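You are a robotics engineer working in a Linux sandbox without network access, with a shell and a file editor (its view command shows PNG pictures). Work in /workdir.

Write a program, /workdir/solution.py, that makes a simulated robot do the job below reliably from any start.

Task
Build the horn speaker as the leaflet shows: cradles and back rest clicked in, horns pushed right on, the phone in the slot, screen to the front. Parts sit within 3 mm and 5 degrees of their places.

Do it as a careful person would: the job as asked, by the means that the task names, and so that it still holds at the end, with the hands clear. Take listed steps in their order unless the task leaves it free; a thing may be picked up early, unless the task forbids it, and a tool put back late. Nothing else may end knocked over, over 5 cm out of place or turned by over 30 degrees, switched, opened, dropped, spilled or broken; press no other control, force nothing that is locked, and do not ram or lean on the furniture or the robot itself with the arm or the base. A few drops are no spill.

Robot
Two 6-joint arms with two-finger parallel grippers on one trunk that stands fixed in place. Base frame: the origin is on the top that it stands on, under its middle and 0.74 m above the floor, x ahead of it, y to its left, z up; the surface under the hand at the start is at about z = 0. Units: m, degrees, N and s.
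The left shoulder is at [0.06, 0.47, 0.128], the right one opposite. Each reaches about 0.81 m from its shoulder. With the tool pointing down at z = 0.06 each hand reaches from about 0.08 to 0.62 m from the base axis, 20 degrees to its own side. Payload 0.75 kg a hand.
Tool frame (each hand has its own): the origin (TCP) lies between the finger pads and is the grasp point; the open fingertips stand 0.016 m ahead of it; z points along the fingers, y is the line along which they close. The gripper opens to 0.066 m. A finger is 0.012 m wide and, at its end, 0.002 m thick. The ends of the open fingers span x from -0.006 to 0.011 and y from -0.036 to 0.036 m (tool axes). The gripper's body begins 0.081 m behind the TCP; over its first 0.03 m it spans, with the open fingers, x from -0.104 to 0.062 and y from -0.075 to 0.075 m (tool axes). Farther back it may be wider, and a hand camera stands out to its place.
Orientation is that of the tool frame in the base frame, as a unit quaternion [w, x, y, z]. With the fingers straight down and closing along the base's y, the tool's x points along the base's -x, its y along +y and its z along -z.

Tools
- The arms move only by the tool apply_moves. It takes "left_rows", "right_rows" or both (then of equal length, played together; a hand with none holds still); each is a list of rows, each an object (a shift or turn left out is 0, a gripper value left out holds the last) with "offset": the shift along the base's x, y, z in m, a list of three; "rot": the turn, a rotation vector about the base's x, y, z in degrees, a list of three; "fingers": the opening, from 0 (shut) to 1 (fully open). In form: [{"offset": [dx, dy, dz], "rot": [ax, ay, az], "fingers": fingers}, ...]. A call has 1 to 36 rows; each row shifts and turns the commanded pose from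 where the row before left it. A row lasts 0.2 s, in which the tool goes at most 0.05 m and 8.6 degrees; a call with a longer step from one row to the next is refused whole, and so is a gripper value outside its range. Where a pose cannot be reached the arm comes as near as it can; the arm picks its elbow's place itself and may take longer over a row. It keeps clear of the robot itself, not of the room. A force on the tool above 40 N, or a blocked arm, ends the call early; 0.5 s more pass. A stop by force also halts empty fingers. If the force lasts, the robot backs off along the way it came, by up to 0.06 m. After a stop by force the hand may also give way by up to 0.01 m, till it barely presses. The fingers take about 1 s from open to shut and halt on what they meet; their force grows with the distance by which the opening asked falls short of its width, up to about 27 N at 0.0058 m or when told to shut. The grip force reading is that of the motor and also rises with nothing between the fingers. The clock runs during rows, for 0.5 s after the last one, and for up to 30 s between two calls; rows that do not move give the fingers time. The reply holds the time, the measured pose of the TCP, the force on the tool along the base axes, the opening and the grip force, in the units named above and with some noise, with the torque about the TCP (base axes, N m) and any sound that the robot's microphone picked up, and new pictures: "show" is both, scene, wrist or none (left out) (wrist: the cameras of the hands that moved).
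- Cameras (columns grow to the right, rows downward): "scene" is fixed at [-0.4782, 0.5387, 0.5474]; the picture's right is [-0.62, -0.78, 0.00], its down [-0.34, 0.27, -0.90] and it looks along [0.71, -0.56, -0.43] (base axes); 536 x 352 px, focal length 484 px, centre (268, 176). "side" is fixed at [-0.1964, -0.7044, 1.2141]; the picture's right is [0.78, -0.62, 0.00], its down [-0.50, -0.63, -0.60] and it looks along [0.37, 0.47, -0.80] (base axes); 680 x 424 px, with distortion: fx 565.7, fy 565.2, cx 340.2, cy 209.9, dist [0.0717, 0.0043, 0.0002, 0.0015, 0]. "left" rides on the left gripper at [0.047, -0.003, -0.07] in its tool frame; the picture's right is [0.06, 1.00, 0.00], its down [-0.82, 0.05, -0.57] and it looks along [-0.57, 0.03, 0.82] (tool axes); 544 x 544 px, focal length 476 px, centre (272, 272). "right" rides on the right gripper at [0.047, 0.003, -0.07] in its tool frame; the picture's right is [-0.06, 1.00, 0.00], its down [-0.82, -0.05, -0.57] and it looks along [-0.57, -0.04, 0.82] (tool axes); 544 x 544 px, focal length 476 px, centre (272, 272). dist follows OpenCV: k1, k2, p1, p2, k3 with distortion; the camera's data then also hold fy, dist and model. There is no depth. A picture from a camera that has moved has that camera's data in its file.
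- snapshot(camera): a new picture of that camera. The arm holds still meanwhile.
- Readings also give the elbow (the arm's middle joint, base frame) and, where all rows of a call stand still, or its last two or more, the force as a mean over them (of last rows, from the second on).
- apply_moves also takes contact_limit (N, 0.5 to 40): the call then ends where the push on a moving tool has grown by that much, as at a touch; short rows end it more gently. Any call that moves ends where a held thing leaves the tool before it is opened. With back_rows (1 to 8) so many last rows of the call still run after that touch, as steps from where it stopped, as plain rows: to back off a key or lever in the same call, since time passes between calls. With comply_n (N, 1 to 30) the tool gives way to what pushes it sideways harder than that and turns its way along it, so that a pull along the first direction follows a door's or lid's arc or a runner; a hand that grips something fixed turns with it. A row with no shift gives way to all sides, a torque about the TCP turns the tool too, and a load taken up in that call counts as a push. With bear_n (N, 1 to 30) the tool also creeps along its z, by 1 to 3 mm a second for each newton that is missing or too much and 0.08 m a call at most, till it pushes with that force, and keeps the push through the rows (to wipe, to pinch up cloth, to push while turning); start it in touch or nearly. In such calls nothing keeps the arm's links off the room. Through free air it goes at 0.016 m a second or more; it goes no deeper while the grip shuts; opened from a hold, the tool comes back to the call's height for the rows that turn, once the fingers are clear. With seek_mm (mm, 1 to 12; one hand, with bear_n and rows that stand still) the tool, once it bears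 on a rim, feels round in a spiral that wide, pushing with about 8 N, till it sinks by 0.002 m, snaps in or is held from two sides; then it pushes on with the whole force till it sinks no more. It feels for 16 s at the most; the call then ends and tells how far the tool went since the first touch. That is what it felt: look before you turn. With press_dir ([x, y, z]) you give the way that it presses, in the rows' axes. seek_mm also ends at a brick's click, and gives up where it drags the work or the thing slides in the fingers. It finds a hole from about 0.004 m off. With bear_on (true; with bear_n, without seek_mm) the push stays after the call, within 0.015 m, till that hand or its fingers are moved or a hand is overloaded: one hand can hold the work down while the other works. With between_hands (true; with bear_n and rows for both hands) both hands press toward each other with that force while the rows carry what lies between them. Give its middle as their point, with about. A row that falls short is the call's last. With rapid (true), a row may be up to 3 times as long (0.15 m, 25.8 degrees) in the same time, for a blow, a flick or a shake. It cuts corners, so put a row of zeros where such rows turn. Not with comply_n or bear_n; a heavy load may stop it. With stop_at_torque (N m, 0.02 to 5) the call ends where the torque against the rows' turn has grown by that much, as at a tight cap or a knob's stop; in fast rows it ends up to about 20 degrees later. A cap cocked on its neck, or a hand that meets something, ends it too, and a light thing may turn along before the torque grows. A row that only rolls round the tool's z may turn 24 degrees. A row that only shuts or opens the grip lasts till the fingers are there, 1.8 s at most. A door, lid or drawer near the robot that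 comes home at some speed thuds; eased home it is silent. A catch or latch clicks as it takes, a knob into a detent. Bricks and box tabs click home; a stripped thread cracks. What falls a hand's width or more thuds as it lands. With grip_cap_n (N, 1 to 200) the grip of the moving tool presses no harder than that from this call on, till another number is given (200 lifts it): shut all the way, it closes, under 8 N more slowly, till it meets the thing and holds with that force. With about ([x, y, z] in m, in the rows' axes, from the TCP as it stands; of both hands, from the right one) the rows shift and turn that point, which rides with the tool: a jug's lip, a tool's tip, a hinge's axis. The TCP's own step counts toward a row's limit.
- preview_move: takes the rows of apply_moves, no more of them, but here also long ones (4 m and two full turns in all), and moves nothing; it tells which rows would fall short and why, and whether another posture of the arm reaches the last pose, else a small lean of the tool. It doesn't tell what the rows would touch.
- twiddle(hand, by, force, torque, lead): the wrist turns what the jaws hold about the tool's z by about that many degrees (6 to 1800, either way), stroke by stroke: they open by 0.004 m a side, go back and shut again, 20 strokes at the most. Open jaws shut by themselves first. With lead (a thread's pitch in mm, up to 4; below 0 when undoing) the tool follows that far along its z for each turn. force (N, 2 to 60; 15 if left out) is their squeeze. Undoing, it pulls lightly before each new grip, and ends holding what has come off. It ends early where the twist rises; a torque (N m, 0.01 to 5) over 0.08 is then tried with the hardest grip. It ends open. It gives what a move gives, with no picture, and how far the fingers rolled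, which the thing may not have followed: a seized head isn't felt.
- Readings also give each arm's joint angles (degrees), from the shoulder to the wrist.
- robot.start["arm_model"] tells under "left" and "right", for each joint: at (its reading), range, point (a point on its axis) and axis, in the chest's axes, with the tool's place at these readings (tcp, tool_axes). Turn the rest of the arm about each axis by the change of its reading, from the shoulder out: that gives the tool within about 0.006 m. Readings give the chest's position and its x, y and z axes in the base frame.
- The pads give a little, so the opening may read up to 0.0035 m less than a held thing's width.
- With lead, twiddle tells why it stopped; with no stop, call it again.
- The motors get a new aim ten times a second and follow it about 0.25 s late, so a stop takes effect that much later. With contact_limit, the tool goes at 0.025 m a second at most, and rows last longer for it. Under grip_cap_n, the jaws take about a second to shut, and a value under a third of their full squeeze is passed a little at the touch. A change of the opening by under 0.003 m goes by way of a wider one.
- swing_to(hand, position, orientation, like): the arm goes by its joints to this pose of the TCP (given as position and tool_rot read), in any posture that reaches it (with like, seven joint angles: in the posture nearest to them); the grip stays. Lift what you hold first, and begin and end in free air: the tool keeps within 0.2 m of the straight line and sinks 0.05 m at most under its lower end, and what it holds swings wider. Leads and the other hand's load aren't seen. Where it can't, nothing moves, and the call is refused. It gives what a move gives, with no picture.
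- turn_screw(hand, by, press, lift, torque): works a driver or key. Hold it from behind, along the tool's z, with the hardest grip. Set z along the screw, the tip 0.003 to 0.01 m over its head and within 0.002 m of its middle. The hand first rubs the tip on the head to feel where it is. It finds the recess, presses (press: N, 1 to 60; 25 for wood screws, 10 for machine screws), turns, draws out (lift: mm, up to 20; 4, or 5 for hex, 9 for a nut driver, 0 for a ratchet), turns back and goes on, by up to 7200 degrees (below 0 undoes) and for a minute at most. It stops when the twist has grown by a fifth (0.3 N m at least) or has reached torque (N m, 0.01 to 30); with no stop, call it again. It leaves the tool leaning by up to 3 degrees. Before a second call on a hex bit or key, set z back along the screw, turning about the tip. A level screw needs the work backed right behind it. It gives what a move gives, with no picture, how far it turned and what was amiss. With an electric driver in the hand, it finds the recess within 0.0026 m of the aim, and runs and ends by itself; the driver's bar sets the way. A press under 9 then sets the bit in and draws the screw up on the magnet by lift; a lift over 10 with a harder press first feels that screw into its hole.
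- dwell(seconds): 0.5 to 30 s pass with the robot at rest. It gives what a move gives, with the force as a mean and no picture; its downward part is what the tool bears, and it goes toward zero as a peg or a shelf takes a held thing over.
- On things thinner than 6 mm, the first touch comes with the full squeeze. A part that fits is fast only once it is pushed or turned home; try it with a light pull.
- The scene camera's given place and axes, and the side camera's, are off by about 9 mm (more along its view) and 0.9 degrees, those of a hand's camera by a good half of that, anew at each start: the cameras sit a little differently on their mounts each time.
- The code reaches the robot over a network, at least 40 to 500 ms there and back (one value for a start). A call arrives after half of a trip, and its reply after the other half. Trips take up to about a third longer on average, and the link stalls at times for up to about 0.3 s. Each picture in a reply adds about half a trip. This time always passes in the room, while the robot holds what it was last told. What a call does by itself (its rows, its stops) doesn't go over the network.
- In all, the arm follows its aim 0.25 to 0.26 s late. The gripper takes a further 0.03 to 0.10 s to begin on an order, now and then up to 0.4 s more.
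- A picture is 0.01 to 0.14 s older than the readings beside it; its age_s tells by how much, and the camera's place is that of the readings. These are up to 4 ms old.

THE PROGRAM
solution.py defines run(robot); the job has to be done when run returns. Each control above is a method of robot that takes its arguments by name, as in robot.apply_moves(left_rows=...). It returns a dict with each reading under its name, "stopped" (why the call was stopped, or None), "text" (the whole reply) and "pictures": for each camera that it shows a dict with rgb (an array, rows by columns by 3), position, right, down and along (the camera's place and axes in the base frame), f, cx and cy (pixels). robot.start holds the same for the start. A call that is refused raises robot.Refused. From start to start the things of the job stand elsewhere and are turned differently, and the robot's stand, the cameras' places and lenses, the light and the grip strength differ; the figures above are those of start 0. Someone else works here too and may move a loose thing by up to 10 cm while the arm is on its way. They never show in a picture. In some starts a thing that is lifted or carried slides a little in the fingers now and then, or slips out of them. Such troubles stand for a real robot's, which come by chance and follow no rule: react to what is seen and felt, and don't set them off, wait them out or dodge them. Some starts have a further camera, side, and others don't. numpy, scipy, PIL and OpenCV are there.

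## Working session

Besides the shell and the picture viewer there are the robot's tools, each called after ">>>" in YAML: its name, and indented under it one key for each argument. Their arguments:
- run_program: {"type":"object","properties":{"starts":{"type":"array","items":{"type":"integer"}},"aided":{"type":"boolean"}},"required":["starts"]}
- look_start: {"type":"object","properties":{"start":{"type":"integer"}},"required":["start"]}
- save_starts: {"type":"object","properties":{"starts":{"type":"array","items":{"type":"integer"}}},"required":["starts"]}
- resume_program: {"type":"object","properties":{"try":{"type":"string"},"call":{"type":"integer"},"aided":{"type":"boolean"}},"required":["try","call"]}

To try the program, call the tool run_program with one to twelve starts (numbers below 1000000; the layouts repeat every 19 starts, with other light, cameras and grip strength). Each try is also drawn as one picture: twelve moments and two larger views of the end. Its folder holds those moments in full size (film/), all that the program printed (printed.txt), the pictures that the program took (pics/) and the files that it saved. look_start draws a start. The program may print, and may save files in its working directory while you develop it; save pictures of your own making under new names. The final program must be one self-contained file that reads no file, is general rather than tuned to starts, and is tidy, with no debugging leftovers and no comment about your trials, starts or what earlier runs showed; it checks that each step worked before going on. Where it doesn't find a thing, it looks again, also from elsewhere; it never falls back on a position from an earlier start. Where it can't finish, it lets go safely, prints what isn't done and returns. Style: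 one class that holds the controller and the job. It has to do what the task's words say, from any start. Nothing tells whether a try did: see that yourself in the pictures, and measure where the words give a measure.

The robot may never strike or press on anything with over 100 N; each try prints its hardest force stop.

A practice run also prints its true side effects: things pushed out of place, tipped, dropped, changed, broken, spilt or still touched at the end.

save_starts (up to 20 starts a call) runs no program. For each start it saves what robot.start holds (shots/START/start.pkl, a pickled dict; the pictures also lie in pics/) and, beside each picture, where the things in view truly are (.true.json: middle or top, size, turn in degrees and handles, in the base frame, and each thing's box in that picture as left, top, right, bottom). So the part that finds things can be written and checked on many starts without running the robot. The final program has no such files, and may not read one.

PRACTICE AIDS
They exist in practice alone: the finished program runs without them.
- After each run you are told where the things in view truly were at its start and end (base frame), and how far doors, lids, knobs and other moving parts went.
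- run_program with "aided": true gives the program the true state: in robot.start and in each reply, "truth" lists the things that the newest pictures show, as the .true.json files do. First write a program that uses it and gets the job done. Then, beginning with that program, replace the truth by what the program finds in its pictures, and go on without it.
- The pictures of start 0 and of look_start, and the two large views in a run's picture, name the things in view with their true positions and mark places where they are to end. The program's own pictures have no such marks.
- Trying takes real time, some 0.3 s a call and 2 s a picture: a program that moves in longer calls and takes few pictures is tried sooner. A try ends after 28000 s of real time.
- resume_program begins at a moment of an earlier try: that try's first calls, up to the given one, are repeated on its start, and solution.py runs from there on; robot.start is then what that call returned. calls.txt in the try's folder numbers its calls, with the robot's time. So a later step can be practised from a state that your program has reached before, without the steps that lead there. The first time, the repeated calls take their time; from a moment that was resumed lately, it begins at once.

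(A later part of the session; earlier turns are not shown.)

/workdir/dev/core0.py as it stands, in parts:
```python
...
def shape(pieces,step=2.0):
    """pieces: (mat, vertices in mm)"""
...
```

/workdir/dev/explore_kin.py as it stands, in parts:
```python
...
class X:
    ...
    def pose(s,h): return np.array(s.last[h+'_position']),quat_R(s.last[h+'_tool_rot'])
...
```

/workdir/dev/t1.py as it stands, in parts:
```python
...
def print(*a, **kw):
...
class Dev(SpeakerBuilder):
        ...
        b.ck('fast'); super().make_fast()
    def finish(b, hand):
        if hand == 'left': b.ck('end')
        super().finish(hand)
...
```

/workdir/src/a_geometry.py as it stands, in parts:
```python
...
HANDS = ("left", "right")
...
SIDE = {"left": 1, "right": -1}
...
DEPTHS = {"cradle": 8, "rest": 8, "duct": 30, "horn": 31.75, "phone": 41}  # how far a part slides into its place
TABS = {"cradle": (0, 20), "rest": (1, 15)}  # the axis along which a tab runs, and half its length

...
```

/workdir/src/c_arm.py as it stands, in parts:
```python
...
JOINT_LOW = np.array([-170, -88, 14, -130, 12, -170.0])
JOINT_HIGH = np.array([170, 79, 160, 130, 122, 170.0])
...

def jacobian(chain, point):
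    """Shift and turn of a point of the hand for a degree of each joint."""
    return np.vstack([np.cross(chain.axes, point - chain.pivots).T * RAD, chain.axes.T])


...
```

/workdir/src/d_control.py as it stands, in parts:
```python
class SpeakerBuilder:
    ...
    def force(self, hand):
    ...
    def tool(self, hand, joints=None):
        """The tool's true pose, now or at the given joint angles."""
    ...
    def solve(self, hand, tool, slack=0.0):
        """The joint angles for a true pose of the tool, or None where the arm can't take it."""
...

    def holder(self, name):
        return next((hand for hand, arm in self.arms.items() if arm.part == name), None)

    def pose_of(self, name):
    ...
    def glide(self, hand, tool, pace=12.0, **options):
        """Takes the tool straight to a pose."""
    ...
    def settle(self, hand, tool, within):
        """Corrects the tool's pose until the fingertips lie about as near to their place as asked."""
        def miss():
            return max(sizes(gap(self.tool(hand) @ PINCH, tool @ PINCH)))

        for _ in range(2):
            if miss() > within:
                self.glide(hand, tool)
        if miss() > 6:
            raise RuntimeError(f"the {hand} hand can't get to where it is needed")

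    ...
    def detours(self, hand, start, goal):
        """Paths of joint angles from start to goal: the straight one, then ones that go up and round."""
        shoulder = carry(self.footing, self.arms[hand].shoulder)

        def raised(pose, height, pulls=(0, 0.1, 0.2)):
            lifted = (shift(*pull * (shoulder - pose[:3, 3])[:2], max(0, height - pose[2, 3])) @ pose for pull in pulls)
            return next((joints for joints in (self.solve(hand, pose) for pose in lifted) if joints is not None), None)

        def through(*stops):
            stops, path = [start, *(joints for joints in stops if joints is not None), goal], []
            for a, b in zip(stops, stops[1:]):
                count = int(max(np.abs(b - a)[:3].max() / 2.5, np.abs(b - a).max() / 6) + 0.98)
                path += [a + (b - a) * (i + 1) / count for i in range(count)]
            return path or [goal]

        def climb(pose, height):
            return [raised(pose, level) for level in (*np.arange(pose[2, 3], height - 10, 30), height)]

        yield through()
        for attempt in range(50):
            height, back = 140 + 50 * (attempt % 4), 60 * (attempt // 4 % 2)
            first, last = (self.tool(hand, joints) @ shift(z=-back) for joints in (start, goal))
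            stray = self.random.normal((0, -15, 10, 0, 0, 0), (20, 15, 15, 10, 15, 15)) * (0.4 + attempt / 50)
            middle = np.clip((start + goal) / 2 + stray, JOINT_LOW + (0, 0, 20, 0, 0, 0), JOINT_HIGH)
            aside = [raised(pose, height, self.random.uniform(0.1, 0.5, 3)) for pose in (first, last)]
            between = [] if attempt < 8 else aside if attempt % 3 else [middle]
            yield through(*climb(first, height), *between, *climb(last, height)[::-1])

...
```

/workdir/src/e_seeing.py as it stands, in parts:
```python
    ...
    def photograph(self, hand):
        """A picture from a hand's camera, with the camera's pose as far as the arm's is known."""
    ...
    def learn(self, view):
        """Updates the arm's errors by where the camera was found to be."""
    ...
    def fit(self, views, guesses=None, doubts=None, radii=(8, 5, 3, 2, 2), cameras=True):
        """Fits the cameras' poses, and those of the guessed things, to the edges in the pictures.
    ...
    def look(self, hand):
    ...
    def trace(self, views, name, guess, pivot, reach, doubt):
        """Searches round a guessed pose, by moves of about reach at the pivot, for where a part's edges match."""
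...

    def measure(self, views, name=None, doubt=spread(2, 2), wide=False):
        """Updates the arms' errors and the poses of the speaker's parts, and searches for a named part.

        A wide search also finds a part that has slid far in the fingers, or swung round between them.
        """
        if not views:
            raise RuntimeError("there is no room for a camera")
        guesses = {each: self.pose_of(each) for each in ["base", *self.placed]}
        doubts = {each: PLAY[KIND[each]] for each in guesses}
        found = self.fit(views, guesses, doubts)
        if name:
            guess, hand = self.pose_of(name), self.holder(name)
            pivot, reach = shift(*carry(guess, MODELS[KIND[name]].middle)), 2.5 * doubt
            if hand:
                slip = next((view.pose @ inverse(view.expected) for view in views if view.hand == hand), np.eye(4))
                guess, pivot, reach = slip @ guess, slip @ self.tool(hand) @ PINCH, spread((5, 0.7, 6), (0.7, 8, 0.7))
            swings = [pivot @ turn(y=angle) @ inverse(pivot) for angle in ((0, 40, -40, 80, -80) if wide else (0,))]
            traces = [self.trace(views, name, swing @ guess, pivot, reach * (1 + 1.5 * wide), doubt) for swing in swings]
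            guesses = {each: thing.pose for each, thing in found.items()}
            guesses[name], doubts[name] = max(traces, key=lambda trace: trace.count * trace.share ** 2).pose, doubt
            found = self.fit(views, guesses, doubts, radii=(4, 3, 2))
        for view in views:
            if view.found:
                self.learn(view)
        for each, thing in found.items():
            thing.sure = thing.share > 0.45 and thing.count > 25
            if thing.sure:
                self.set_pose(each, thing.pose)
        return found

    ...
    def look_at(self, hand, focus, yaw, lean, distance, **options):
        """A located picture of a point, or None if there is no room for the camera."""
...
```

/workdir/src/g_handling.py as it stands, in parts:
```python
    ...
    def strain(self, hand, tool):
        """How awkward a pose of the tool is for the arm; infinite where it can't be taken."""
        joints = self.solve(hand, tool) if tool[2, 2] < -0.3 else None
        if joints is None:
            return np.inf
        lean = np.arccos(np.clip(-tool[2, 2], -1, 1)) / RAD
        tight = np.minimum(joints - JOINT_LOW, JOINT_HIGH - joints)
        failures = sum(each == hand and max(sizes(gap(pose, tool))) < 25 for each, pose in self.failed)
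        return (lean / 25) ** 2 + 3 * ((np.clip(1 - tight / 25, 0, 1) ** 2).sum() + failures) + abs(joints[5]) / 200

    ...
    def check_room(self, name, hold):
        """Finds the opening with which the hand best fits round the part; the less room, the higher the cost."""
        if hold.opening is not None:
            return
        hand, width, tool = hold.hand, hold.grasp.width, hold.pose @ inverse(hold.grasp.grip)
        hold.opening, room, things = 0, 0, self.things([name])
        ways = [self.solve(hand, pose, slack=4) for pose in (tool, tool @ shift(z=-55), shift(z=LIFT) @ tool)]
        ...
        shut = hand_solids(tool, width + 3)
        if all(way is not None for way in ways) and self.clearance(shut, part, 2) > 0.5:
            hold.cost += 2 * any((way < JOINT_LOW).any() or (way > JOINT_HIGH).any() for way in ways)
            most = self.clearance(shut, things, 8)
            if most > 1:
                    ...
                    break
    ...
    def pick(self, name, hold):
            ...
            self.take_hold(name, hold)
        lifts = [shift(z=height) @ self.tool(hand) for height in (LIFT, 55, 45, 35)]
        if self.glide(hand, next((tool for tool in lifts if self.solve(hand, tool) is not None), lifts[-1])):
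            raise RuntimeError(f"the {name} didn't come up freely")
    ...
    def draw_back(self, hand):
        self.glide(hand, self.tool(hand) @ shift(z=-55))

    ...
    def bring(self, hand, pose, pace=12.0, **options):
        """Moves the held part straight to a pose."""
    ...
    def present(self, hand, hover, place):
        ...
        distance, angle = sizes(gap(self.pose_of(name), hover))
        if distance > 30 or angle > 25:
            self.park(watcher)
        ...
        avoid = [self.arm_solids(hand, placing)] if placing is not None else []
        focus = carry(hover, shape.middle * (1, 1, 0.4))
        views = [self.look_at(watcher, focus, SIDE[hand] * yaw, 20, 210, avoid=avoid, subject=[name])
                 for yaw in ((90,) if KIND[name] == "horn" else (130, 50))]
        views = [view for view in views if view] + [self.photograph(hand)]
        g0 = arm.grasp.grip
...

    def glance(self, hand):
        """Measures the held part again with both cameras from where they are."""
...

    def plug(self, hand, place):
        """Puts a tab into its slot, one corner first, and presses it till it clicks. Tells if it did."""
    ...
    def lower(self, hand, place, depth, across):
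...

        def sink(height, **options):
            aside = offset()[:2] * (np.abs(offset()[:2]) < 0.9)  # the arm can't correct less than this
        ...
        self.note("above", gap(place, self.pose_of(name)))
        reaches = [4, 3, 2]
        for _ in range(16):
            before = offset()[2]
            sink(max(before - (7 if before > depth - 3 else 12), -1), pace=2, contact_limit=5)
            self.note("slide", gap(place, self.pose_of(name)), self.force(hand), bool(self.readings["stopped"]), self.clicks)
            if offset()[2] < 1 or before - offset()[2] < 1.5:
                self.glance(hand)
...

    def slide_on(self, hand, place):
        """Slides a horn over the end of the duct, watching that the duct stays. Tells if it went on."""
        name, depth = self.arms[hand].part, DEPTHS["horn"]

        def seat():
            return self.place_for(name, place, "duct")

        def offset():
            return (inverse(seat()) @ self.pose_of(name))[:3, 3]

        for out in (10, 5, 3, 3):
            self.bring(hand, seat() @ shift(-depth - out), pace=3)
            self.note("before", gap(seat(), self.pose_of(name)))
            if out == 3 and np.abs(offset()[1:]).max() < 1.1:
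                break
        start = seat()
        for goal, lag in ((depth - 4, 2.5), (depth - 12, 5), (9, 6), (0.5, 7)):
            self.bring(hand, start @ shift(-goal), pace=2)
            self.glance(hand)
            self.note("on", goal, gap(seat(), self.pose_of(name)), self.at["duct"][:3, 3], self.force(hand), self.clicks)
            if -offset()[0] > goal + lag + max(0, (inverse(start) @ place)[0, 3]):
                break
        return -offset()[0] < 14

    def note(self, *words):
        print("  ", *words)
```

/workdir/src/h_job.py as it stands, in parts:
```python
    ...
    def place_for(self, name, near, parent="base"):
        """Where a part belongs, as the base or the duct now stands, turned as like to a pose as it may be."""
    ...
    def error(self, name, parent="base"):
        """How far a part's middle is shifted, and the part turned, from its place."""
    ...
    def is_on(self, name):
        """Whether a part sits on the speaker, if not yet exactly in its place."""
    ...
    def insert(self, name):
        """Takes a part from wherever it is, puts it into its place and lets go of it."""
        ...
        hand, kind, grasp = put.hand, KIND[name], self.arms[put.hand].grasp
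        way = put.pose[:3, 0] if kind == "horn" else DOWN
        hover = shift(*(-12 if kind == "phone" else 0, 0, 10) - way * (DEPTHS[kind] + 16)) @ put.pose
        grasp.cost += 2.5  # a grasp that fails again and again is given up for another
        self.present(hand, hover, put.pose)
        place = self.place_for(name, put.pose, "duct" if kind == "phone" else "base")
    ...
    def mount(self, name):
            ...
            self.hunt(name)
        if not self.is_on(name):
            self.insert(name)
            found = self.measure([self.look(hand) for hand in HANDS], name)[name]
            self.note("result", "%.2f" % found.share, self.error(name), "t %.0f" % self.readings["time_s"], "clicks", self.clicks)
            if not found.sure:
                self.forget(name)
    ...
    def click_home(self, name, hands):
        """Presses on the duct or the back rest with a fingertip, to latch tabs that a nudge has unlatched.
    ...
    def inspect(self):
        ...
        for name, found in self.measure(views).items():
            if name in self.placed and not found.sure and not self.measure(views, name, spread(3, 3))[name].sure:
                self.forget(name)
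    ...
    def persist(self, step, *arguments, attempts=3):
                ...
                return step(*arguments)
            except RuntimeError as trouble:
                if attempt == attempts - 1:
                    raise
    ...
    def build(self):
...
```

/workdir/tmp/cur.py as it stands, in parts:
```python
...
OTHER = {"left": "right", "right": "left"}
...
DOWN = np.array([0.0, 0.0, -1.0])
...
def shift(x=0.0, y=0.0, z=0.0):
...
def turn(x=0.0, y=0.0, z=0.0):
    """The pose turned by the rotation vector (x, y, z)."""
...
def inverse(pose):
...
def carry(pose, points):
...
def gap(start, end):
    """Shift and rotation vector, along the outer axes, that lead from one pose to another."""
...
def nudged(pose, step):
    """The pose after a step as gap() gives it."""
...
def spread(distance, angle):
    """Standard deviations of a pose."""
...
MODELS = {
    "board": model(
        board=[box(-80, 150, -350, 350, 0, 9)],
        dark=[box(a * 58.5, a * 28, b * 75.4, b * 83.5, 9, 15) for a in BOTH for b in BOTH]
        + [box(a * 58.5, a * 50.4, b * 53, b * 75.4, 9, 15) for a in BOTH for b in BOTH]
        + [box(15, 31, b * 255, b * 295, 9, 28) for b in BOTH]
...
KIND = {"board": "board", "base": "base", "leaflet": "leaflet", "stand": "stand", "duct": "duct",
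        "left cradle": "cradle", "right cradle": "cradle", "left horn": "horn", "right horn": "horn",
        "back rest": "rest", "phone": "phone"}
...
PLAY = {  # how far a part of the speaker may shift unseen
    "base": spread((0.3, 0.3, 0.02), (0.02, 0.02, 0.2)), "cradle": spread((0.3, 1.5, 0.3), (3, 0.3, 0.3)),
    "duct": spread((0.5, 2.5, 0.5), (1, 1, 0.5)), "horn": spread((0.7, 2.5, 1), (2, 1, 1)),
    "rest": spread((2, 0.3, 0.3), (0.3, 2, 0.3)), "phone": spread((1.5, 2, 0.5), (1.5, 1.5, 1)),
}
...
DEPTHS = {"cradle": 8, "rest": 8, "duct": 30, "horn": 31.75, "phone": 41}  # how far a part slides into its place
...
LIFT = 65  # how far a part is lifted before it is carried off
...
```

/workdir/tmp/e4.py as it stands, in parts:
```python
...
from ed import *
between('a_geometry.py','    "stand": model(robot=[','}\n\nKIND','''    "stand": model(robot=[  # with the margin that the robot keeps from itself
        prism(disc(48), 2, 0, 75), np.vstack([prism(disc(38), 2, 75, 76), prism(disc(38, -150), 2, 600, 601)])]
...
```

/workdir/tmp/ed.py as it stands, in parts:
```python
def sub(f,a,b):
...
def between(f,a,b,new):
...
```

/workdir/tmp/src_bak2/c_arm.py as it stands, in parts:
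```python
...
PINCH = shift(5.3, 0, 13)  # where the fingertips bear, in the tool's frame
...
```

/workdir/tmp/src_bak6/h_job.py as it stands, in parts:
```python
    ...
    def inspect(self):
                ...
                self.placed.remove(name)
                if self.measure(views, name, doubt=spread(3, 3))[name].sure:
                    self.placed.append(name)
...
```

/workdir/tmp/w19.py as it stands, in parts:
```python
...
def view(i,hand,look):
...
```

View /workdir/tmp/v.png

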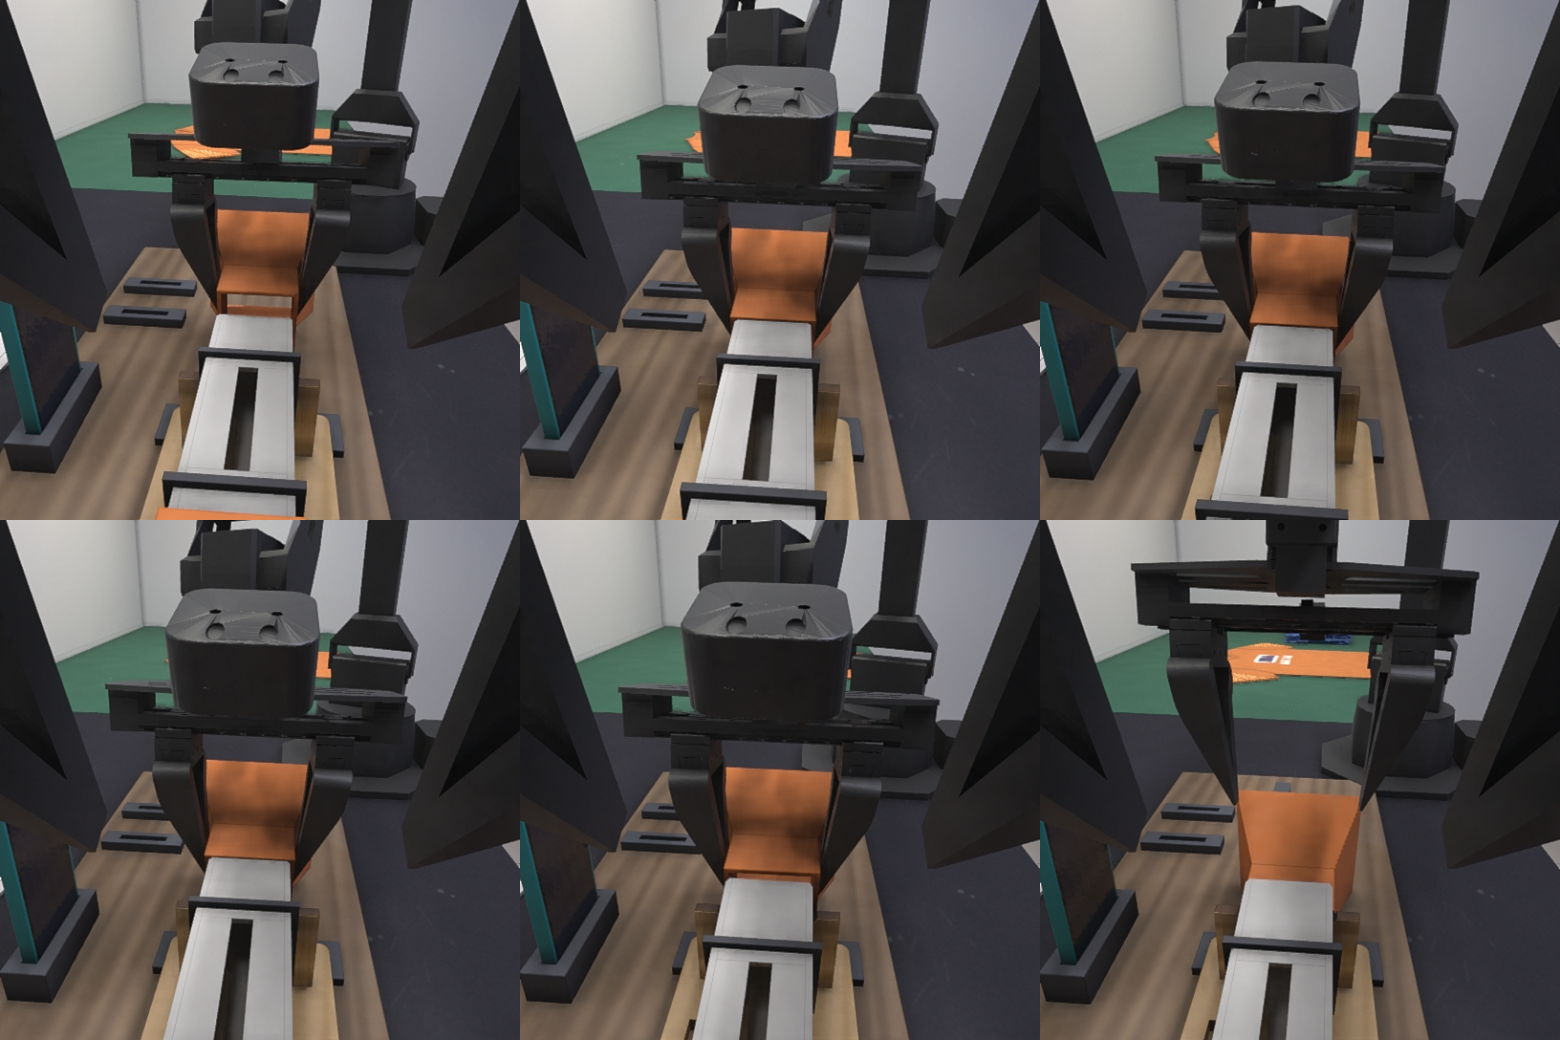

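```bash
cd /workdir; cat > tmp/hs.py <<'EOF'
import sys,re,glob,numpy as np,os
np.set_printoptions(suppress=True,linewidth=170,precision=2)
rows=[]
for run in sorted(sum((glob.glob(f'runs/{p}_start*') for p in sys.argv[1:]),[])):
    f=run+'/notes.txt' if os.path.exists(run+'/notes.txt') else run+'/printed.txt'
    cur=None
    for l in open(f):
        m=re.search(r'checkpoint \d+_(\w+)',l)
        if m:
            cur=dict(run=run[5:],name=m[1],before=[],on=[],fail=False)
            if 'horn' in m[1]: rows.append(cur)
        v=[np.array(x.split(),float) for x in re.findall(r'\[([^\]]*)\]',l)] if l.startswith('   before') or l.startswith('   on ') else None
        if l.startswith('   before'): cur['before'].append(v[0])
        if l.startswith('   on '): cur['on'].append(v)
        if "didn't go" in l: cur['fail']=True
for r in rows:
    if not r['on']: continue
    s=1 if 'left' in r['name'] else -1
    print(r['run'],r['name'][0],'F' if r['fail'] else ' ','z',np.array([b[2] for b in r['before']]).round(1),'x',np.array([b[0] for b in r['before']]).round(1)[-1:],'| lag',np.array([s*o[0][1]-g for o,g in zip(r['on'],(27.75,19.75,9,.5))]).round(1),'dy',np.array([-s*o[1][1] for o in r['on']]).round(1),'dz',np.array([o[1][2]-69 for o in r['on']]).round(1))
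EOF
python3 tmp/hs.py 033 034
```

```text
033_start19 l   z [ 0.1 -0.7 -0. ] x [-0.4] | lag [1.5 0.4 2.1 2.2] dy [1.7 1.6 3.2 3.6] dz [ 0.  -0.1 -0.2 -0.2]
033_start19 r   z [-1.9 -1.3 -1.   2.5] x [0.4] | lag [2.  5.5 6.1 3.4] dy [-0.8  2.   3.5  2.4] dz [0.3 0.7 0.8 0.7]
033_start21 l   z [ 0.7 -0.6 -0. ] x [-1.3] | lag [ 1.4 -0.4  1.9 -0.4] dy [2.4 0.8 0.9 0.3] dz [0.3 1.4 1.5 0.7]
033_start21 r   z [ 0.7 -0.2 -0.1  0.3] x [1.1] | lag [2.1 2.1 3.7 4.7] dy [1.2 3.  3.3 4.4] dz [0.6 0.6 0.6 0.6]
033_start22 l   z [-1.   0.4  0.6] x [-0.4] | lag [1.  3.9 6.  6.4] dy [0.3 2.6 3.7 3.8] dz [0.3 0.4 0.4 0.3]
033_start22 r   z [-0.3 -2.2 -0.4] x [-0.3] | lag [0.9 0.3 2.5 2. ] dy [-2.6 -2.8 -1.2 -1.2] dz [0.2 0.2 0.2 0.2]
033_start23 l   z [-0.9 -1.8 -0.4] x [0.2] | lag [1.3 0.8 1.  2.4] dy [2.7 1.6 1.6 3.9] dz [0.4 0.7 0.7 0.7]
033_start23 r   z [-0.1  0.2 -0.2] x [-0.5] | lag [0.8 0.1 0.1 1.2] dy [-0.3 -0.3 -0.3  0.4] dz [0.8 0.8 0.8 0.8]
033_start24 l   z [-1.3 -1.  -0.4] x [0.7] | lag [0.2 0.8 1.2 2.2] dy [0.4 1.4 2.6 3.8] dz [0.1 0.2 0.2 0.5]
033_start24 r F z [-1.9 -0.6  0.2 -0.4] x [0.4] | lag [ 2.2 10.7] dy [-0.8  6.6] dz [0. 1.]
033_start24 r   z [ 0.1 -0.6  0.2] x [-0.7] | lag [-1.4 -2.7 -1.3 -0.4] dy [0.8 0.8 0.9 1. ] dz [0.6 0.8 0.8 0.8]
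033_start25 l   z [-3.6  1.1  0.3 -1.4] x [-0.6] | lag [0.6 3.2 2.6 3.5] dy [1.8 3.7 3.5 3.4] dz [0.3 0.4 0.3 0.3]
033_start25 r   z [-0.8 -0.4 -0.4] x [-0.5] | lag [-0.5  0.9  2.4  1.3] dy [-2.6 -2.6 -1.4 -1.4] dz [0.3 0.2 0.1 0.1]
033_start27 l F z [-1.3 -1.  -0.3] x [0.4] | lag [0.  6.5] dy [2.4 6.5] dz [-0.2  0.1]
033_start27 l   z [-1.9 -1.6 -0. ] x [-0.3] | lag [-0.5 -1.9  0.6 -0.1] dy [1.6 2.1 2.2 1.2] dz [1.6 1.6 1.6 0.9]
033_start27 r   z [-0.8  0.1  0.7] x [-0.1] | lag [1.1 2.5 1.9 2.8] dy [1.9 2.6 2.8 3.2] dz [0.7 0.8 0.8 0.8]
033_start31 l   z [-1.  -0.7 -1. ] x [-0.2] | lag [2.9 3.6 4.  4.4] dy [2.7 3.  4.1 3.8] dz [0.5 0.3 0.4 0.4]
033_start31 r   z [-1.6 -0.9 -0.9  1.7] x [1.2] | lag [1.4 2.4 2.  2.6] dy [-2.8 -1.4 -0.8 -0.5] dz [0.3 0.3 0.3 0.3]
033_start32 l   z [-1.2 -0.6 -0.7] x [-0.1] | lag [0.  0.7 2.7 2.5] dy [1.2 3.  4.2 3.5] dz [0.2 0.5 0.4 0.4]
033_start32 r   z [-1.8 -0.3 -1.1  2.4] x [0.6] | lag [1.3 3.8 5.6 4.4] dy [-0.2  1.8  4.   4.3] dz [ 0.2 -0.4  0.3  0.5]
033_start34 l   z [-0.9 -1.3 -0.6] x [-0.1] | lag [1.1 2.  3.5 3.5] dy [-0.4  0.9  2.9  2.3] dz [0.2 0.1 0.2 0.2]
033_start34 r   z [-0.7 -1.  -0.3] x [-0.2] | lag [1.7 1.6 1.1 4. ] dy [ 0.1 -0.8 -0.3  1.8] dz [ 0.2  0.1 -0.   0.3]
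034_start20 l   z [-1.2 -0.3  0.2] x [0.3] | lag [1.5 3.5 3.  2.2] dy [1.  3.8 3.7 3.1] dz [0.3 0.4 0.4 0.5]
034_start20 r   z [-0.9 -0.6  0. ] x [0.8] | lag [0.6 2.2 2.7 3.8] dy [-0.6  1.3  1.8  2. ] dz [0.1 0.4 0.2 0.3]
034_start26 l   z [-0.8 -0.8 -0.3] x [0.4] | lag [0.1 1.2 4.  6.3] dy [-1.   0.7  1.6  3.5] dz [-0.   0.   0.1  0.3]
034_start26 r   z [-1.8 -1.4 -0.5] x [0.] | lag [2.3 1.8 2.2 2.9] dy [1.1 1.  1.1 3.1] dz [0.3 0.2 0.1 0.4]
034_start28 l   z [-0.9 -1.9 -1.2  1.5] x [0.4] | lag [0.7 1.1 3.2 3.2] dy [1.  2.  3.4 3.3] dz [0.3 0.2 0.2 0.3]
034_start29 l   z [-2.  -1.2 -0.6] x [-0.3] | lag [1.2 2.8 3.9 3.7] dy [4.5 4.3 4.2 4.1] dz [0.5 0.4 0.3 0.3]
034_start29 r   z [-0.5 -0.2  0.2] x [1.2] | lag [1.7 0.2 1.5 0.5] dy [-2.2 -2.1 -2.  -2.1] dz [0.2 0.2 0.2 0.2]
034_start30 l F z [-0.6 -1.   2.4 -2.4] x [-1.2] | lag [4.5] dy [4.9] dz [0.6]
034_start30 l   z [-2.4 -1.  -1.5  1.3] x [0.4] | lag [-3.  -1.2 -1.2 -0.5] dy [1.5 2.5 3.3 3.9] dz [0.8 0.8 0.8 0.3]
034_start30 r   z [-0.7  0.  -0.5] x [-1.] | lag [1.9 5.8 5.4 0.3] dy [-1.6  0.9  0.9  0.9] dz [1.1 2.1 2.1 2.1]
034_start33 l   z [-1.6 -1.  -0.6] x [-0.8] | lag [ 0.3 -0.7  2.3  3.1] dy [2.1 3.  3.2 4.4] dz [0.5 0.5 0.4 0.5]
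034_start33 r   z [-1.8 -0.7 -0.9] x [-0.2] | lag [ 0.7 -1.8  1.2  0. ] dy [-1.5 -1.3 -1.2 -1.2] dz [0.2 0.2 0.2 0.2]
034_start35 l   z [-1.4 -1.3 -0.4] x [0.1] | lag [-0.6 -1.2  3.8  3.2] dy [0.1 0.4 2.8 2.8] dz [0.2 0.2 0.5 0.3]
034_start35 r   z [-1.7 -0.4 -0.8] x [0.9] | lag [0.8 1.8 3.9 4.9] dy [-2.2 -0.4  1.3  2.2] dz [0.3 0.2 0.3 0.3]
034_start36 l   z [-0.2 -0.2 -0.8] x [0.2] | lag [1.1 4.1 3.5 3.2] dy [0.2 3.9 4.2 4.3] dz [0.1 0.3 0.3 0.2]
034_start36 r   z [-0.9  0.7  0. ] x [-0.5] | lag [ 0.9 -0.1  0.2  0.7] dy [-3.  -2.8 -2.7 -2.7] dz [0.2 0.2 0.2 0.2]
034_start37 l   z [-0.  -0.5 -0.5] x [0.1] | lag [ 0.7 -0.1  0.8  2.4] dy [1.7 2.5 3.3 3.8] dz [0.3 0.6 0.5 0.5]
034_start37 r   z [-2.  -1.  -0.4] x [-0.6] | lag [-0.1 -0.8  2.9  1.7] dy [-1.   0.2  0.9  0.2] dz [0.2 0.2 0.3 0.5]
034_start50 l   z [-0.6 -1.   0.3] x [0.2] | lag [1.7 1.6 2.  2. ] dy [2.7 3.5 3.3 3.6] dz [0.2 0.3 0.3 0.3]
034_start50 r   z [-1.4 -1.2 -0.2] x [0.6] | lag [0.1 0.6 5.2 4.6] dy [-1.5  0.   2.9  3.7] dz [0.2 0.3 0.5 0.4]
034_start51 l   z [ 1.  -0.7 -1. ] x [1.] | lag [2.  0.8 2.6 3.3] dy [0.4 1.4 1.2 1.5] dz [0.3 0.8 0.7 0.8]
034_start51 r   z [-1.2 -0.7  0.5] x [-0.3] | lag [2.1 2.9 3.8 4. ] dy [1.3 3.3 3.7 3.6] dz [0.9 0.9 0.9 0.8]
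034_start53 l   z [-0.6 -1.  -1.4 -0.5] x [-1.3] | lag [1.5 0.1 2.  1. ] dy [1.3 1.6 1.7 1. ] dz [ 0.3  0.1  0.1 -0.1]
034_start53 r   z [ 0.6 -0.4  0.4] x [0.4] | lag [-0.2  1.2  1.9  4.2] dy [-1.1  0.8  1.5  2.5] dz [-0.6 -0.7 -0.  -0.5]
```

```bash
cd /workdir; cat > tmp/ds.py <<'EOF'
import sys,re,glob,numpy as np,os
np.set_printoptions(suppress=True,linewidth=170,precision=2)
rows=[]
for run in sorted(sum((glob.glob(f'runs/{p}_start*') for p in sys.argv[2:]),[])):
    f=run+'/notes.txt' if os.path.exists(run+'/notes.txt') else run+'/printed.txt'
    cur=None
    for l in open(f):
        m=re.search(r'checkpoint \d+_(\w+)',l)
        if m:
            cur=dict(run=run[5:],name=m[1],above=None,slide=[],feel=0,fail=False)
            if sys.argv[1] in m[1]: rows.append(cur)
        k=l.split()[0] if l.split() else ''
        if k in('above','slide'):
            v=[np.array(x.split(),float) for x in re.findall(r'\[([^\]]*)\]',l)]
            if k=='above': cur['above']=v[0]
            else: cur['slide'].append(v)
        if k=='feel': cur['feel']+=1
        if "didn't go" in l: cur['fail']=True
for r in rows:
    if r['slide']: print(r['run'],'F' if r['fail'] else ' ',r['above'][:3].round(1),'feel',r['feel'],'z',np.array([s[0][2] for s in r['slide']]).round(0),'Fz',np.array([s[1][2] for s in r['slide']]).round(0))
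EOF
python3 tmp/ds.py duct 033 034;  python3 tmp/ds.py phone 033 034
```

```text
033_start19   [ 0.9  1.5 33. ] feel 0 z [26. 14.  2.  1.] Fz [ 0. -0.  1.  3.]
033_start21   [ 1.5  0.2 32.5] feel 0 z [25. 13.  1. -0.] Fz [1. 1. 1. 4.]
033_start22   [ 0.4  2.  30.5] feel 0 z [24. 11.  0.] Fz [0. 0. 1.]
033_start23   [-0.5 -0.3 31.6] feel 0 z [24.  9.  0.] Fz [1. 0. 4.]
033_start24   [ 0.7  1.6 28.1] feel 0 z [21.  9.  3.  0.] Fz [-1.  0.  0.  0.]
033_start25   [-0.4  0.2 31.5] feel 0 z [24. 12.  1.  1.] Fz [-0.  0.  2. -1.]
033_start27   [-0.7  3.2 29.6] feel 0 z [28. 25. 16.  2.  1.] Fz [-1.  0.  1.  0.  4.]
033_start31   [ 0.7 -0.1 32.8] feel 0 z [26. 14.  1.  0.] Fz [-0.  0.  0. -2.]
033_start32   [ 0.3  0.7 32.2] feel 0 z [25. 13.  1.  0.] Fz [ 1.  1. -0.  0.]
033_start34   [-0.   2.  29.8] feel 1 z [29.  3.  0.] Fz [-2. -1.  0.]
034_start20   [-0.2 -0.3 31. ] feel 0 z [23. 11.  1.  0.] Fz [ 0. -0.  4.  4.]
034_start26   [-0.1 -1.  32.6] feel 0 z [30. 20. 11.  0.] Fz [ 0.  0.  0. -1.]
034_start28   [ 0.3  0.4 33.5] feel 0 z [25. 14.  3.  1.  1.] Fz [-1.  1.  1.  3.  2.]
034_start29   [-1.5  1.9 29.8] feel 1 z [26. 18. 15. 16. 17.  1.] Fz [ 8.  7.  1. -2.  5.  1.]
034_start30   [ 1.4  2.1 32.1] feel 2 z [29. 28. 24.  1.  0.] Fz [ 8. 12.  4.  3.  3.]
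034_start33   [ 0.8  0.6 31.9] feel 0 z [25. 25. 25. 24. 18.  7.  0.] Fz [ 2.  1. -1.  0. -0.  1.  5.]
034_start35   [ 0.9  0.5 31.2] feel 0 z [24. 12.  0.] Fz [0. 0. 3.]
034_start36   [ 0.8  0.6 32.5] feel 0 z [27. 13.  3.  0.] Fz [1. 1. 1. 0.]
034_start37   [-1.1  0.3 33.9] feel 0 z [25. 13.  1.  0.] Fz [1. 1. 2. 1.]
034_start50   [ 1.   0.4 32.2] feel 0 z [25. 13.  1.  0.] Fz [-0.  0.  1.  4.]
034_start51   [ 1.   0.4 32. ] feel 0 z [25. 11.  0.] Fz [1. 0. 1.]
034_start53   [ 0.8  1.  32.3] feel 0 z [25. 13.  4.  4.] Fz [ 1.  0.  2. -1.]
033_start19   [ 0.2 -1.2 43.1] feel 0 z [39. 30. 23. 11.  0.] Fz [-0. -0.  0. -1.  3.]
033_start21   [ 1.2  0.1 44.6] feel 0 z [36. 25. 14.  4.  0.] Fz [-2.  0. -0.  0.  3.]
033_start22   [ 1.   0.8 44.9] feel 1 z [41. 41.  4. -0.] Fz [ 3.  1.  0. -1.]
033_start23   [ 1.5 -1.9 45.2] feel 0 z [38. 26. 14.  5.  1.] Fz [-0. -0.  1.  0. -0.]
033_start24   [ 0.2 -0.1 45. ] feel 0 z [34. 23.  9.  0.] Fz [ 0. -1.  0.  1.]
033_start25   [-0.9  0.3 43.8] feel 1 z [41. 41.  1.  0.] Fz [ 4. -2.  1.  1.]
033_start27   [-1.3  0.2 42.2] feel 1 z [41.  0.] Fz [-1.  1.]
033_start31   [ 1.1  1.9 44.4] feel 1 z [41. 41.  6. -0.] Fz [ 4. -2.  0.  0.]
033_start32   [-0.6  1.2 43.5] feel 0 z [41. 28. 21. 13.  0.] Fz [ 1. -2. -2. -2.  4.]
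034_start26   [-0.2  0.4 44. ] feel 0 z [37. 23. 13.  0.] Fz [-0.  1.  0.  2.]
034_start29   [ 0.4 -0.7 43.1] feel 0 z [36. 24. 12.  1.] Fz [ 0. -1.  0. -0.]
034_start33   [-0.1 -0.2 44.8] feel 0 z [41. 34. 20.  4. -0.] Fz [-1. -1.  0. -0.  1.]
034_start35   [-0.2  0.8 43.8] feel 0 z [38. 24. 11.  0.] Fz [ 0. -0.  1.  1.]
034_start36   [-0.3  0.3 41.6] feel 0 z [35. 20.  9.  0.] Fz [ 1. -1.  0.  4.]
034_start37   [ 0.1 -0.8 43.6] feel 0 z [37. 17.  5.  7.  1.] Fz [-0.  1. -0. -0. -2.]
034_start50   [ 0.2  1.6 41.6] feel 0 z [33. 23. 11. -0.] Fz [-0.  0.  0.  3.]
034_start51   [-2.3 -0.3 42.4] feel 0 z [40. 27. 22.  9.  1.  0.] Fz [ 1. -1. -4. -0.  1.  1.]
034_start53   [ 0.8 -0.6 40.5] feel 0 z [32. 19.  7.  0.] Fz [1. 0. 0. 4.]
```

```bash
cd /workdir; cat tmp/ed.py; grep -n "measure(" src/*.py; cat > tmp/e35.py <<'EOF'
import sys; sys.path.insert(0,'/workdir/tmp')
from ed import *
D,E,G,H,C='src/d_control.py','src/e_seeing.py','src/g_handling.py','src/h_job.py','src/c_arm.py'
# settle leads further where the arm stays behind
sub(D,'''        for _ in range(2):
            if miss() > within:
                self.glide(hand, tool)
        if miss() > 6:''','''        goal = tool
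        for attempt in range(4):
            if miss() > (within if attempt < 2 else 3):
                self.glide(hand, goal)
                goal = nudged(goal, 0.7 * gap(self.tool(hand), tool) * (miss() > 3))  # a stretched arm stays behind
        if miss() > 6:''')
sub(D,'''    def holder(self, name):''','''    def farthest(self, hand, tools):
        """The first of these poses that the arm can take, or else the one that it has."""
        return next((tool for tool in tools if self.solve(hand, tool) is not None), self.tool(hand))

    def holder(self, name):''')
sub(G,'''        lifts = [shift(z=height) @ self.tool(hand) for height in (LIFT, 55, 45, 35)]
        if self.glide(hand, next((tool for tool in lifts if self.solve(hand, tool) is not None), lifts[-1])):''',
'''        if self.glide(hand, self.farthest(hand, [shift(z=height) @ self.tool(hand) for height in range(LIFT, 0, -10)])):''')
sub(G,'''        self.glide(hand, self.tool(hand) @ shift(z=-55))''','''        self.glide(hand, self.farthest(hand, [self.tool(hand) @ shift(z=-back) for back in range(55, 0, -10)]))''')
sub(C,'''def jacobian(''','''def cramp(joints):
    """How near to their limits the joints are: 1 for each that is at its limit."""
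    return (np.maximum(1 - np.minimum(joints - JOINT_LOW, JOINT_HIGH - joints) / 25, 0) ** 2).sum()


def jacobian(''')
sub(G,'''        tight = np.minimum(joints - JOINT_LOW, JOINT_HIGH - joints)
''','')
sub(G,'''3 * ((np.clip(1 - tight / 25, 0, 1) ** 2).sum() + failures)''','''3 * (cramp(joints) + failures)''')
sub(G,'''            hold.cost += 2 * any((way < JOINT_LOW).any() or (way > JOINT_HIGH).any() for way in ways)
''','''            hold.cost += 2 * (max(map(cramp, ways)) - cramp(ways[0]))
''')
# the planner may step aside before it climbs
sub(D,'''            first, last = (self.tool(hand, joints) @ shift(z=-back) for joints in (start, goal))
''','''            steps = [shift(*self.random.normal(0, 25, 2)) if attempt % 5 > 2 else np.eye(4) for _ in range(2)]
            first, last = (step @ self.tool(hand, end) @ shift(z=-back) for step, end in zip(steps, (start, goal)))
''')
# measure can search for several parts
between(E,'    def measure(','        for view in views:\n            if view.found:\n                self.learn(view)\n        for each','''    def seek(self, views, name, doubt, wide):
        """A first guess at a part's pose from a search round where it should be.

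        A wide search also finds a part that has slid far in the fingers, or swung round between them.
        """
        guess, hand = self.pose_of(name), self.holder(name)
        pivot, reach = shift(*carry(guess, MODELS[KIND[name]].middle)), 2.5 * doubt
        if hand:
            slip = next((view.pose @ inverse(view.expected) for view in views if view.hand == hand), np.eye(4))
            guess, pivot, reach = slip @ guess, slip @ self.tool(hand) @ PINCH, spread((5, 0.7, 6), (0.7, 8, 0.7))
        swings = [pivot @ turn(y=angle) @ inverse(pivot) for angle in ((0, 40, -40, 80, -80) if wide else (0,))]
        traces = [self.trace(views, name, swing @ guess, pivot, reach * (1 + 1.5 * wide), doubt) for swing in swings]
        return max(traces, key=lambda trace: trace.count * trace.share ** 2).pose

    def measure(self, views, *names, doubt=spread(2, 2), wide=False):
        """Updates the arms' errors and the poses of the speaker's parts, and searches for the named parts."""
        if not views:
            raise RuntimeError("there is no room for a camera")
        guesses = {each: self.pose_of(each) for each in ["base", *self.placed]}
        doubts = {each: PLAY[KIND[each]] for each in guesses}
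        found = self.fit(views, guesses, doubts)
        if names:
            guesses = {each: thing.pose for each, thing in found.items()}
            for name in names:
                guesses[name], doubts[name] = self.seek(views, name, doubt, wide), doubt
            found = self.fit(views, guesses, doubts, radii=(4, 3, 2))
''')
sub(H,'self.measure(views, name, spread(3, 3))','self.measure(views, name, doubt=spread(3, 3))')
EOF
python3 tmp/e35.py; sed -n '/def measure/,/def calibrate/p' src/e_seeing.py
```

```text
def sub(f,a,b):
    s=open('/workdir/src/'+f).read(); assert s.count(a)==1,(f,a,s.count(a)); open('/workdir/src/'+f,'w').write(s.replace(a,b))
def between(f,a,b,new):
    s=open('/workdir/src/'+f).read(); assert s.count(a)==1,(f,a,s.count(a)); i=s.index(a); j=s.index(b,i); open('/workdir/src/'+f,'w').write(s[:i]+new+s[j:])
src/e_seeing.py:136:    def measure(self, views, name=None, doubt=spread(2, 2), wide=False):
src/f_finding.py:11:                self.measure([view])
src/f_finding.py:81:            self.measure(views)
src/g_handling.py:118:        return self.measure([self.look(hand), *giver], name, doubt=doubt)[name]
src/g_handling.py:229:        self.measure([self.photograph(hand)], name, wide=arm.grasp.unclear)
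src/g_handling.py:272:        found = self.measure(views, name)[name]
src/g_handling.py:274:            found = self.measure(views, name, wide=True)[name]
src/g_handling.py:281:        found = self.measure([self.look(OTHER[hand]), self.photograph(hand)], self.arms[hand].part)
src/h_job.py:72:            found = self.measure([self.look(hand) for hand in HANDS], name)[name]
src/h_job.py:101:            self.measure([self.photograph(hand) for hand in HANDS])
src/h_job.py:163:        for name, found in self.measure(views).items():
src/h_job.py:164:            if name in self.placed and not found.sure and not self.measure(views, name, spread(3, 3))[name].sure:
    def measure(self, views, name=None, doubt=spread(2, 2), wide=False):
        """Updates the arms' errors and the poses of the speaker's parts, and searches for a named part.

        A wide search also finds a part that has slid far in the fingers, or swung round between them.
        """
        if not views:
            raise RuntimeError("there is no room for a camera")
        guesses = {each: self.pose_of(each) for each in ["base", *self.placed]}
        doubts = {each: PLAY[KIND[each]] for each in guesses}
        found = self.fit(views, guesses, doubts)
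        if name:
            guess, hand = self.pose_of(name), self.holder(name)
            pivot, reach = shift(*carry(guess, MODELS[KIND[name]].middle)), 2.5 * doubt
            if hand:
                slip = next((view.pose @ inverse(view.expected) for view in views if view.hand == hand), np.eye(4))
                guess, pivot, reach = slip @ guess, slip @ self.tool(hand) @ PINCH, spread((5, 0.7, 6), (0.7, 8, 0.7))
            swings = [pivot @ turn(y=angle) @ inverse(pivot) for angle in ((0, 40, -40, 80, -80) if wide else (0,))]
            traces = [self.trace(views, name, swing @ guess, pivot, reach * (1 + 1.5 * wide), doubt) for swing in swings]
            guesses = {each: thing.pose for each, thing in found.items()}
            guesses[name], doubts[name] = max(traces, key=lambda trace: trace.count * trace.share ** 2).pose, doubt
            found = self.fit(views, guesses, doubts, radii=(4, 3, 2))
        for view in views:
            if view.found:
                self.learn(view)
        for each, thing in found.items():
            thing.sure = thing.share > 0.45 and thing.count > 25
            if thing.sure:
                self.set_pose(each, thing.pose)
        return found

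    def calibrate_mount(self, views):Traceback (most recent call last):
  File "/workdir/tmp/e35.py", line 5, in <module>
    sub(D,'''        for _ in range(2):
    ~~~^^^^^^^^^^^^^^^^^^^^^^^^^^^^^^^^
                if miss() > within:
                ^^^^^^^^^^^^^^^^^^^
    ...<5 lines>...
                    goal = nudged(goal, 0.7 * gap(self.tool(hand), tool) * (miss() > 3))  # a stretched arm stays behind
                    ^^^^^^^^^^^^^^^^^^^^^^^^^^^^^^^^^^^^^^^^^^^^^^^^^^^^^^^^^^^^^^^^^^^^^^^^^^^^^^^^^^^^^^^^^^^^^^^^^^^^
            if miss() > 6:''')
            ^^^^^^^^^^^^^^^^^^
  File "/workdir/tmp/ed.py", line 2, in sub
    s=open('/workdir/src/'+f).read(); assert s.count(a)==1,(f,a,s.count(a)); open('/workdir/src/'+f,'w').write(s.replace(a,b))
      ~~~~^^^^^^^^^^^^^^^^^^^
FileNotFoundError: [Errno 2] No such file or directory: '/workdir/src/src/d_control.py'
```

```bash
cd /workdir; python3 - <<'EOF'
s=open('tmp/e35.py').read()
s=s.replace("'src/","'")
a=s.index("sub(D,'''        for _ in range(2):"); b=s.index("sub(D,'''    def holder")
s=s[:a]+'''sub(D,"""        if miss() > 6:""","""        if miss() > 3 and np.linalg.norm(self.force(hand)) < 6:  # a stretched arm stays farther behind its aim
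            self.glide(hand, nudged(tool, gap(self.tool(hand), tool)))
        if miss() > 6:""")
'''+s[b:]
open('tmp/e35.py','w').write(s)
EOF
python3 tmp/e35.py; cat > tmp/e36.py <<'EOF'
import sys; sys.path.insert(0,'/workdir/tmp')
from ed import *
D,E,G,H,C='d_control.py','e_seeing.py','g_handling.py','h_job.py','c_arm.py'
between(G,'    def glance(','    def plug(','''    def glance(self, hand, *others):
        """Measures the held part and others again with both cameras from where they are. Tells if they are seen."""
        names = [self.arms[hand].part, *others]
        found = self.measure([self.look(OTHER[hand]), self.photograph(hand)], *names)
        self.note("seen", np.array([found[name].share for name in names]))
        return all(found[name].sure for name in names)

    def advance(self, hand, pose, way, **options):
        """Moves the held part along a way to a pose, leaving it as little aside as the arm can't correct."""
        offset = (self.pose_of(self.arms[hand].part) - pose)[:3, 3]
        aside = offset - way * (way @ offset)
        return self.bring(hand, shift(*aside * (np.abs(aside) < 0.9)) @ pose, **options)

    def line_up(self, hand, pose, way):
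        """Brings the held part up to a pose in steps; where it lands aside, it takes a new run-up."""
        for _ in range(3):
            for back in (13, 6, 0):
                self.advance(hand, shift(*-back * way) @ pose, way, pace=4)
            offset = (self.pose_of(self.arms[hand].part) - pose)[:3, 3]
            self.note("lined", offset)
            if np.abs(offset - way * (way @ offset)).max() < 1.3:
                break

''')
between(G,'        def sink(height','        reaches = [4, 3, 2]','''        self.line_up(hand, shift(z=depth + 3) @ place, DOWN)
        self.note("above", gap(place, self.pose_of(name)))
''')
sub(G,'''            sink(max(before - (7 if before > depth - 3 else 12), -1), pace=2, contact_limit=5)
''','''            height = max(before - (7 if before > depth - 3 else 12), -1)
            self.advance(hand, shift(z=height) @ place, DOWN, pace=2, contact_limit=5)
''')
sub(G,'''            if offset()[2] < 1 or before - offset()[2] < 1.5:''','''            if offset()[2] < 1 or before - offset()[2] < 1.5 or self.force(hand)[2] > 5:''')
between(G,'    def slide_on(','    def note(','''    def slide_on(self, hand, place):
        """Slides a horn over the end of the duct, watching that the duct stays. Tells if it went on."""
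        name, depth, way = self.arms[hand].part, DEPTHS["horn"], place[:3, 0]

        def seat():
            return self.place_for(name, place, "duct")

        def left_to_go():
            return way @ (seat() - self.pose_of(name))[:3, 3]

        self.bring(hand, shift(z=2) @ seat() @ shift(-depth - 16), pace=6)
        self.glance(hand, "duct")
        start = shift(z=0.7) @ seat()  # a horn that is too low catches on the duct sooner than one that is too high
        self.line_up(hand, start @ shift(-depth - 3), way)
        self.note("before", gap(seat(), self.pose_of(name)))
        highest = max(self.error("duct")[2], 0.3) + 1.2
        for goal, lag in ((depth - 4, 2.5), (depth - 9, 4.5), (depth - 15, 5.5), (9, 6), (0.5, 7)):
            self.bring(hand, start @ shift(-goal), pace=2)
            seen = self.glance(hand, "duct")
            self.note("on", goal, gap(seat(), self.pose_of(name)), self.at["duct"][:3, 3], self.force(hand), self.clicks)
            free_play = max(0, way @ (place - start)[:3, 3])  # the cradles may lean towards the horn at first
            if not seen or left_to_go() > goal + lag + free_play or self.error("duct")[2] > highest:
                break
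        return left_to_go() < 14

''')
sub(H,'''        hover = shift(*(-12 if kind == "phone" else 0, 0, 10) - way * (DEPTHS[kind] + 16)) @ put.pose
''','''        hover = shift(*HOVERS.get(kind, (0, 0, 10)) - way * (DEPTHS[kind] + 16) * (1 + 0.3 * (kind == "horn"))) @ put.pose
''')
EOF
python3 tmp/e36.py; grep -n "def measure" -A6 dev/t1.py
```

```text
13:    def measure(b, views, name=None, **kw):
14-        found = super().measure(views, name, **kw)
15-        if name and getattr(b, 'label', None) and (b.shots < 2 or not found[name].sure):
16-            b.shots += 1
17-            for i, v in enumerate(views): cv2.imwrite(f'm{b.label}_{b.robot.n}_{i}.jpg', overlay(b, v, {name: found[name].pose}, scale=1.5))
18-        return found
19-    def play(b, hand, rows, **kw):
```

```bash
cd /workdir; cat > tmp/e37.py <<'EOF'
import sys; sys.path.insert(0,'/workdir/tmp')
from ed import *
D,E,G,H,C='d_control.py','e_seeing.py','g_handling.py','h_job.py','c_arm.py'
between(H,'        way = put.pose[:3, 0] if','        grasp.cost += 2.5','''        way = put.pose[:3, 0] if kind == "horn" else DOWN
        before, aside = HOVERS.get(kind, (16, (0, 0, 10)))
        hover = shift(*aside - way * (DEPTHS[kind] + before)) @ put.pose
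''')
sub('a_geometry.py','''TABS = {''','''HOVERS = {  # how far before that, and how far aside, a part is held to be looked at; a horn may have swung down
    "horn": (30, (0, 0, 35)), "phone": (16, (-12, 0, 10)), **dict.fromkeys(("cradle", "rest", "duct"), (16, (0, 0, 10))),
}
TABS = {''')
sub(H,'HOVERS.get(kind, (16, (0, 0, 10)))','HOVERS[kind]')
sub(G,'if distance > 30 or angle > 25:','if distance > 40 or angle > 25:')
between(G,'        focus = carry(hover, shape','        views = [view for view in views if view] + [self','''        focus, yaws = carry(hover, shape.middle * (1, 1, 0.4)), (130, 50)
        if KIND[name] == "horn":
            focus, yaws = carry(place, (-45, 0, 0)) + (0, 0, 10), (90,)
        views = [self.look_at(watcher, focus, SIDE[hand] * yaw, 20, 210, avoid=avoid, subject=[name]) for yaw in yaws]
''')
sub(H,'''        if not self.is_on(name):
            self.insert(name)
''','''        if not self.is_on(name):
            if KIND[name] == "horn" and self.error("duct")[2] > 1.1:  # a cradle has been levered up
                self.click_home("duct", [hand for hand in HANDS if not self.arms[hand].part])
            self.insert(name)
''')
sub(H,'''            except RuntimeError as trouble:
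                print(f"Giving up''','''            except Exception as trouble:  # whatever happens, the hands are to end empty and clear
                print(f"Giving up''')
s=open('/workdir/dev/t1.py').read()
s=s.replace('''    def measure(b, views, name=None, **kw):
        found = super().measure(views, name, **kw)
''','''    def measure(b, views, *names, **kw):
        found = super().measure(views, *names, **kw); name = names[0] if names else None
''').replace('''    def finish(b, hand):''','''    def build(b):
        try: super().build()
        except Exception as e:
            if not isinstance(e, RuntimeError):
                import traceback; print(traceback.format_exc())
            raise
    def finish(b, hand):''')
open('/workdir/dev/t1.py','w').write(s)
EOF
python3 tmp/e37.py; cat build.sh; ./build.sh dev/rec.py dev/t1.py; python3 -c "import solution"; cat tmp/r13.py | head -30
```

```text
#!/bin/bash
cd /workdir; cat src/[a-z]_*.py > solution.py
for t in "$@"; do cat $t >> solution.py; done
python3 -c "compile(open('solution.py').read(),'solution.py','exec')"
import sys; sys.path.insert(0,'/workdir/dev')
from load import *
def desc(h): return '%s %.1f %s %s %s tool z %s'%(h.hand,h.cost,carry(inverse(h.grasp.grip), PINCH[:3, 3]).round(1), inverse(h.grasp.grip)[:3, 2].round(1),h.opening,(h.pose@inverse(h.grasp.grip))[:3,2]) if h else None
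b,_=load('runs/031_start13/ck_08_back_rest.pkl')
print(b.at['back rest'])
for k in range(3):
    t=time.time(); r=b.choose_route('back rest'); print(r and (desc(r[0]),desc(r[1]),r[2] is not None),time.time()-t)
    if r: b.failed.append((r[0].hand,r[0].pose@inverse(r[0].grasp.grip)))
```

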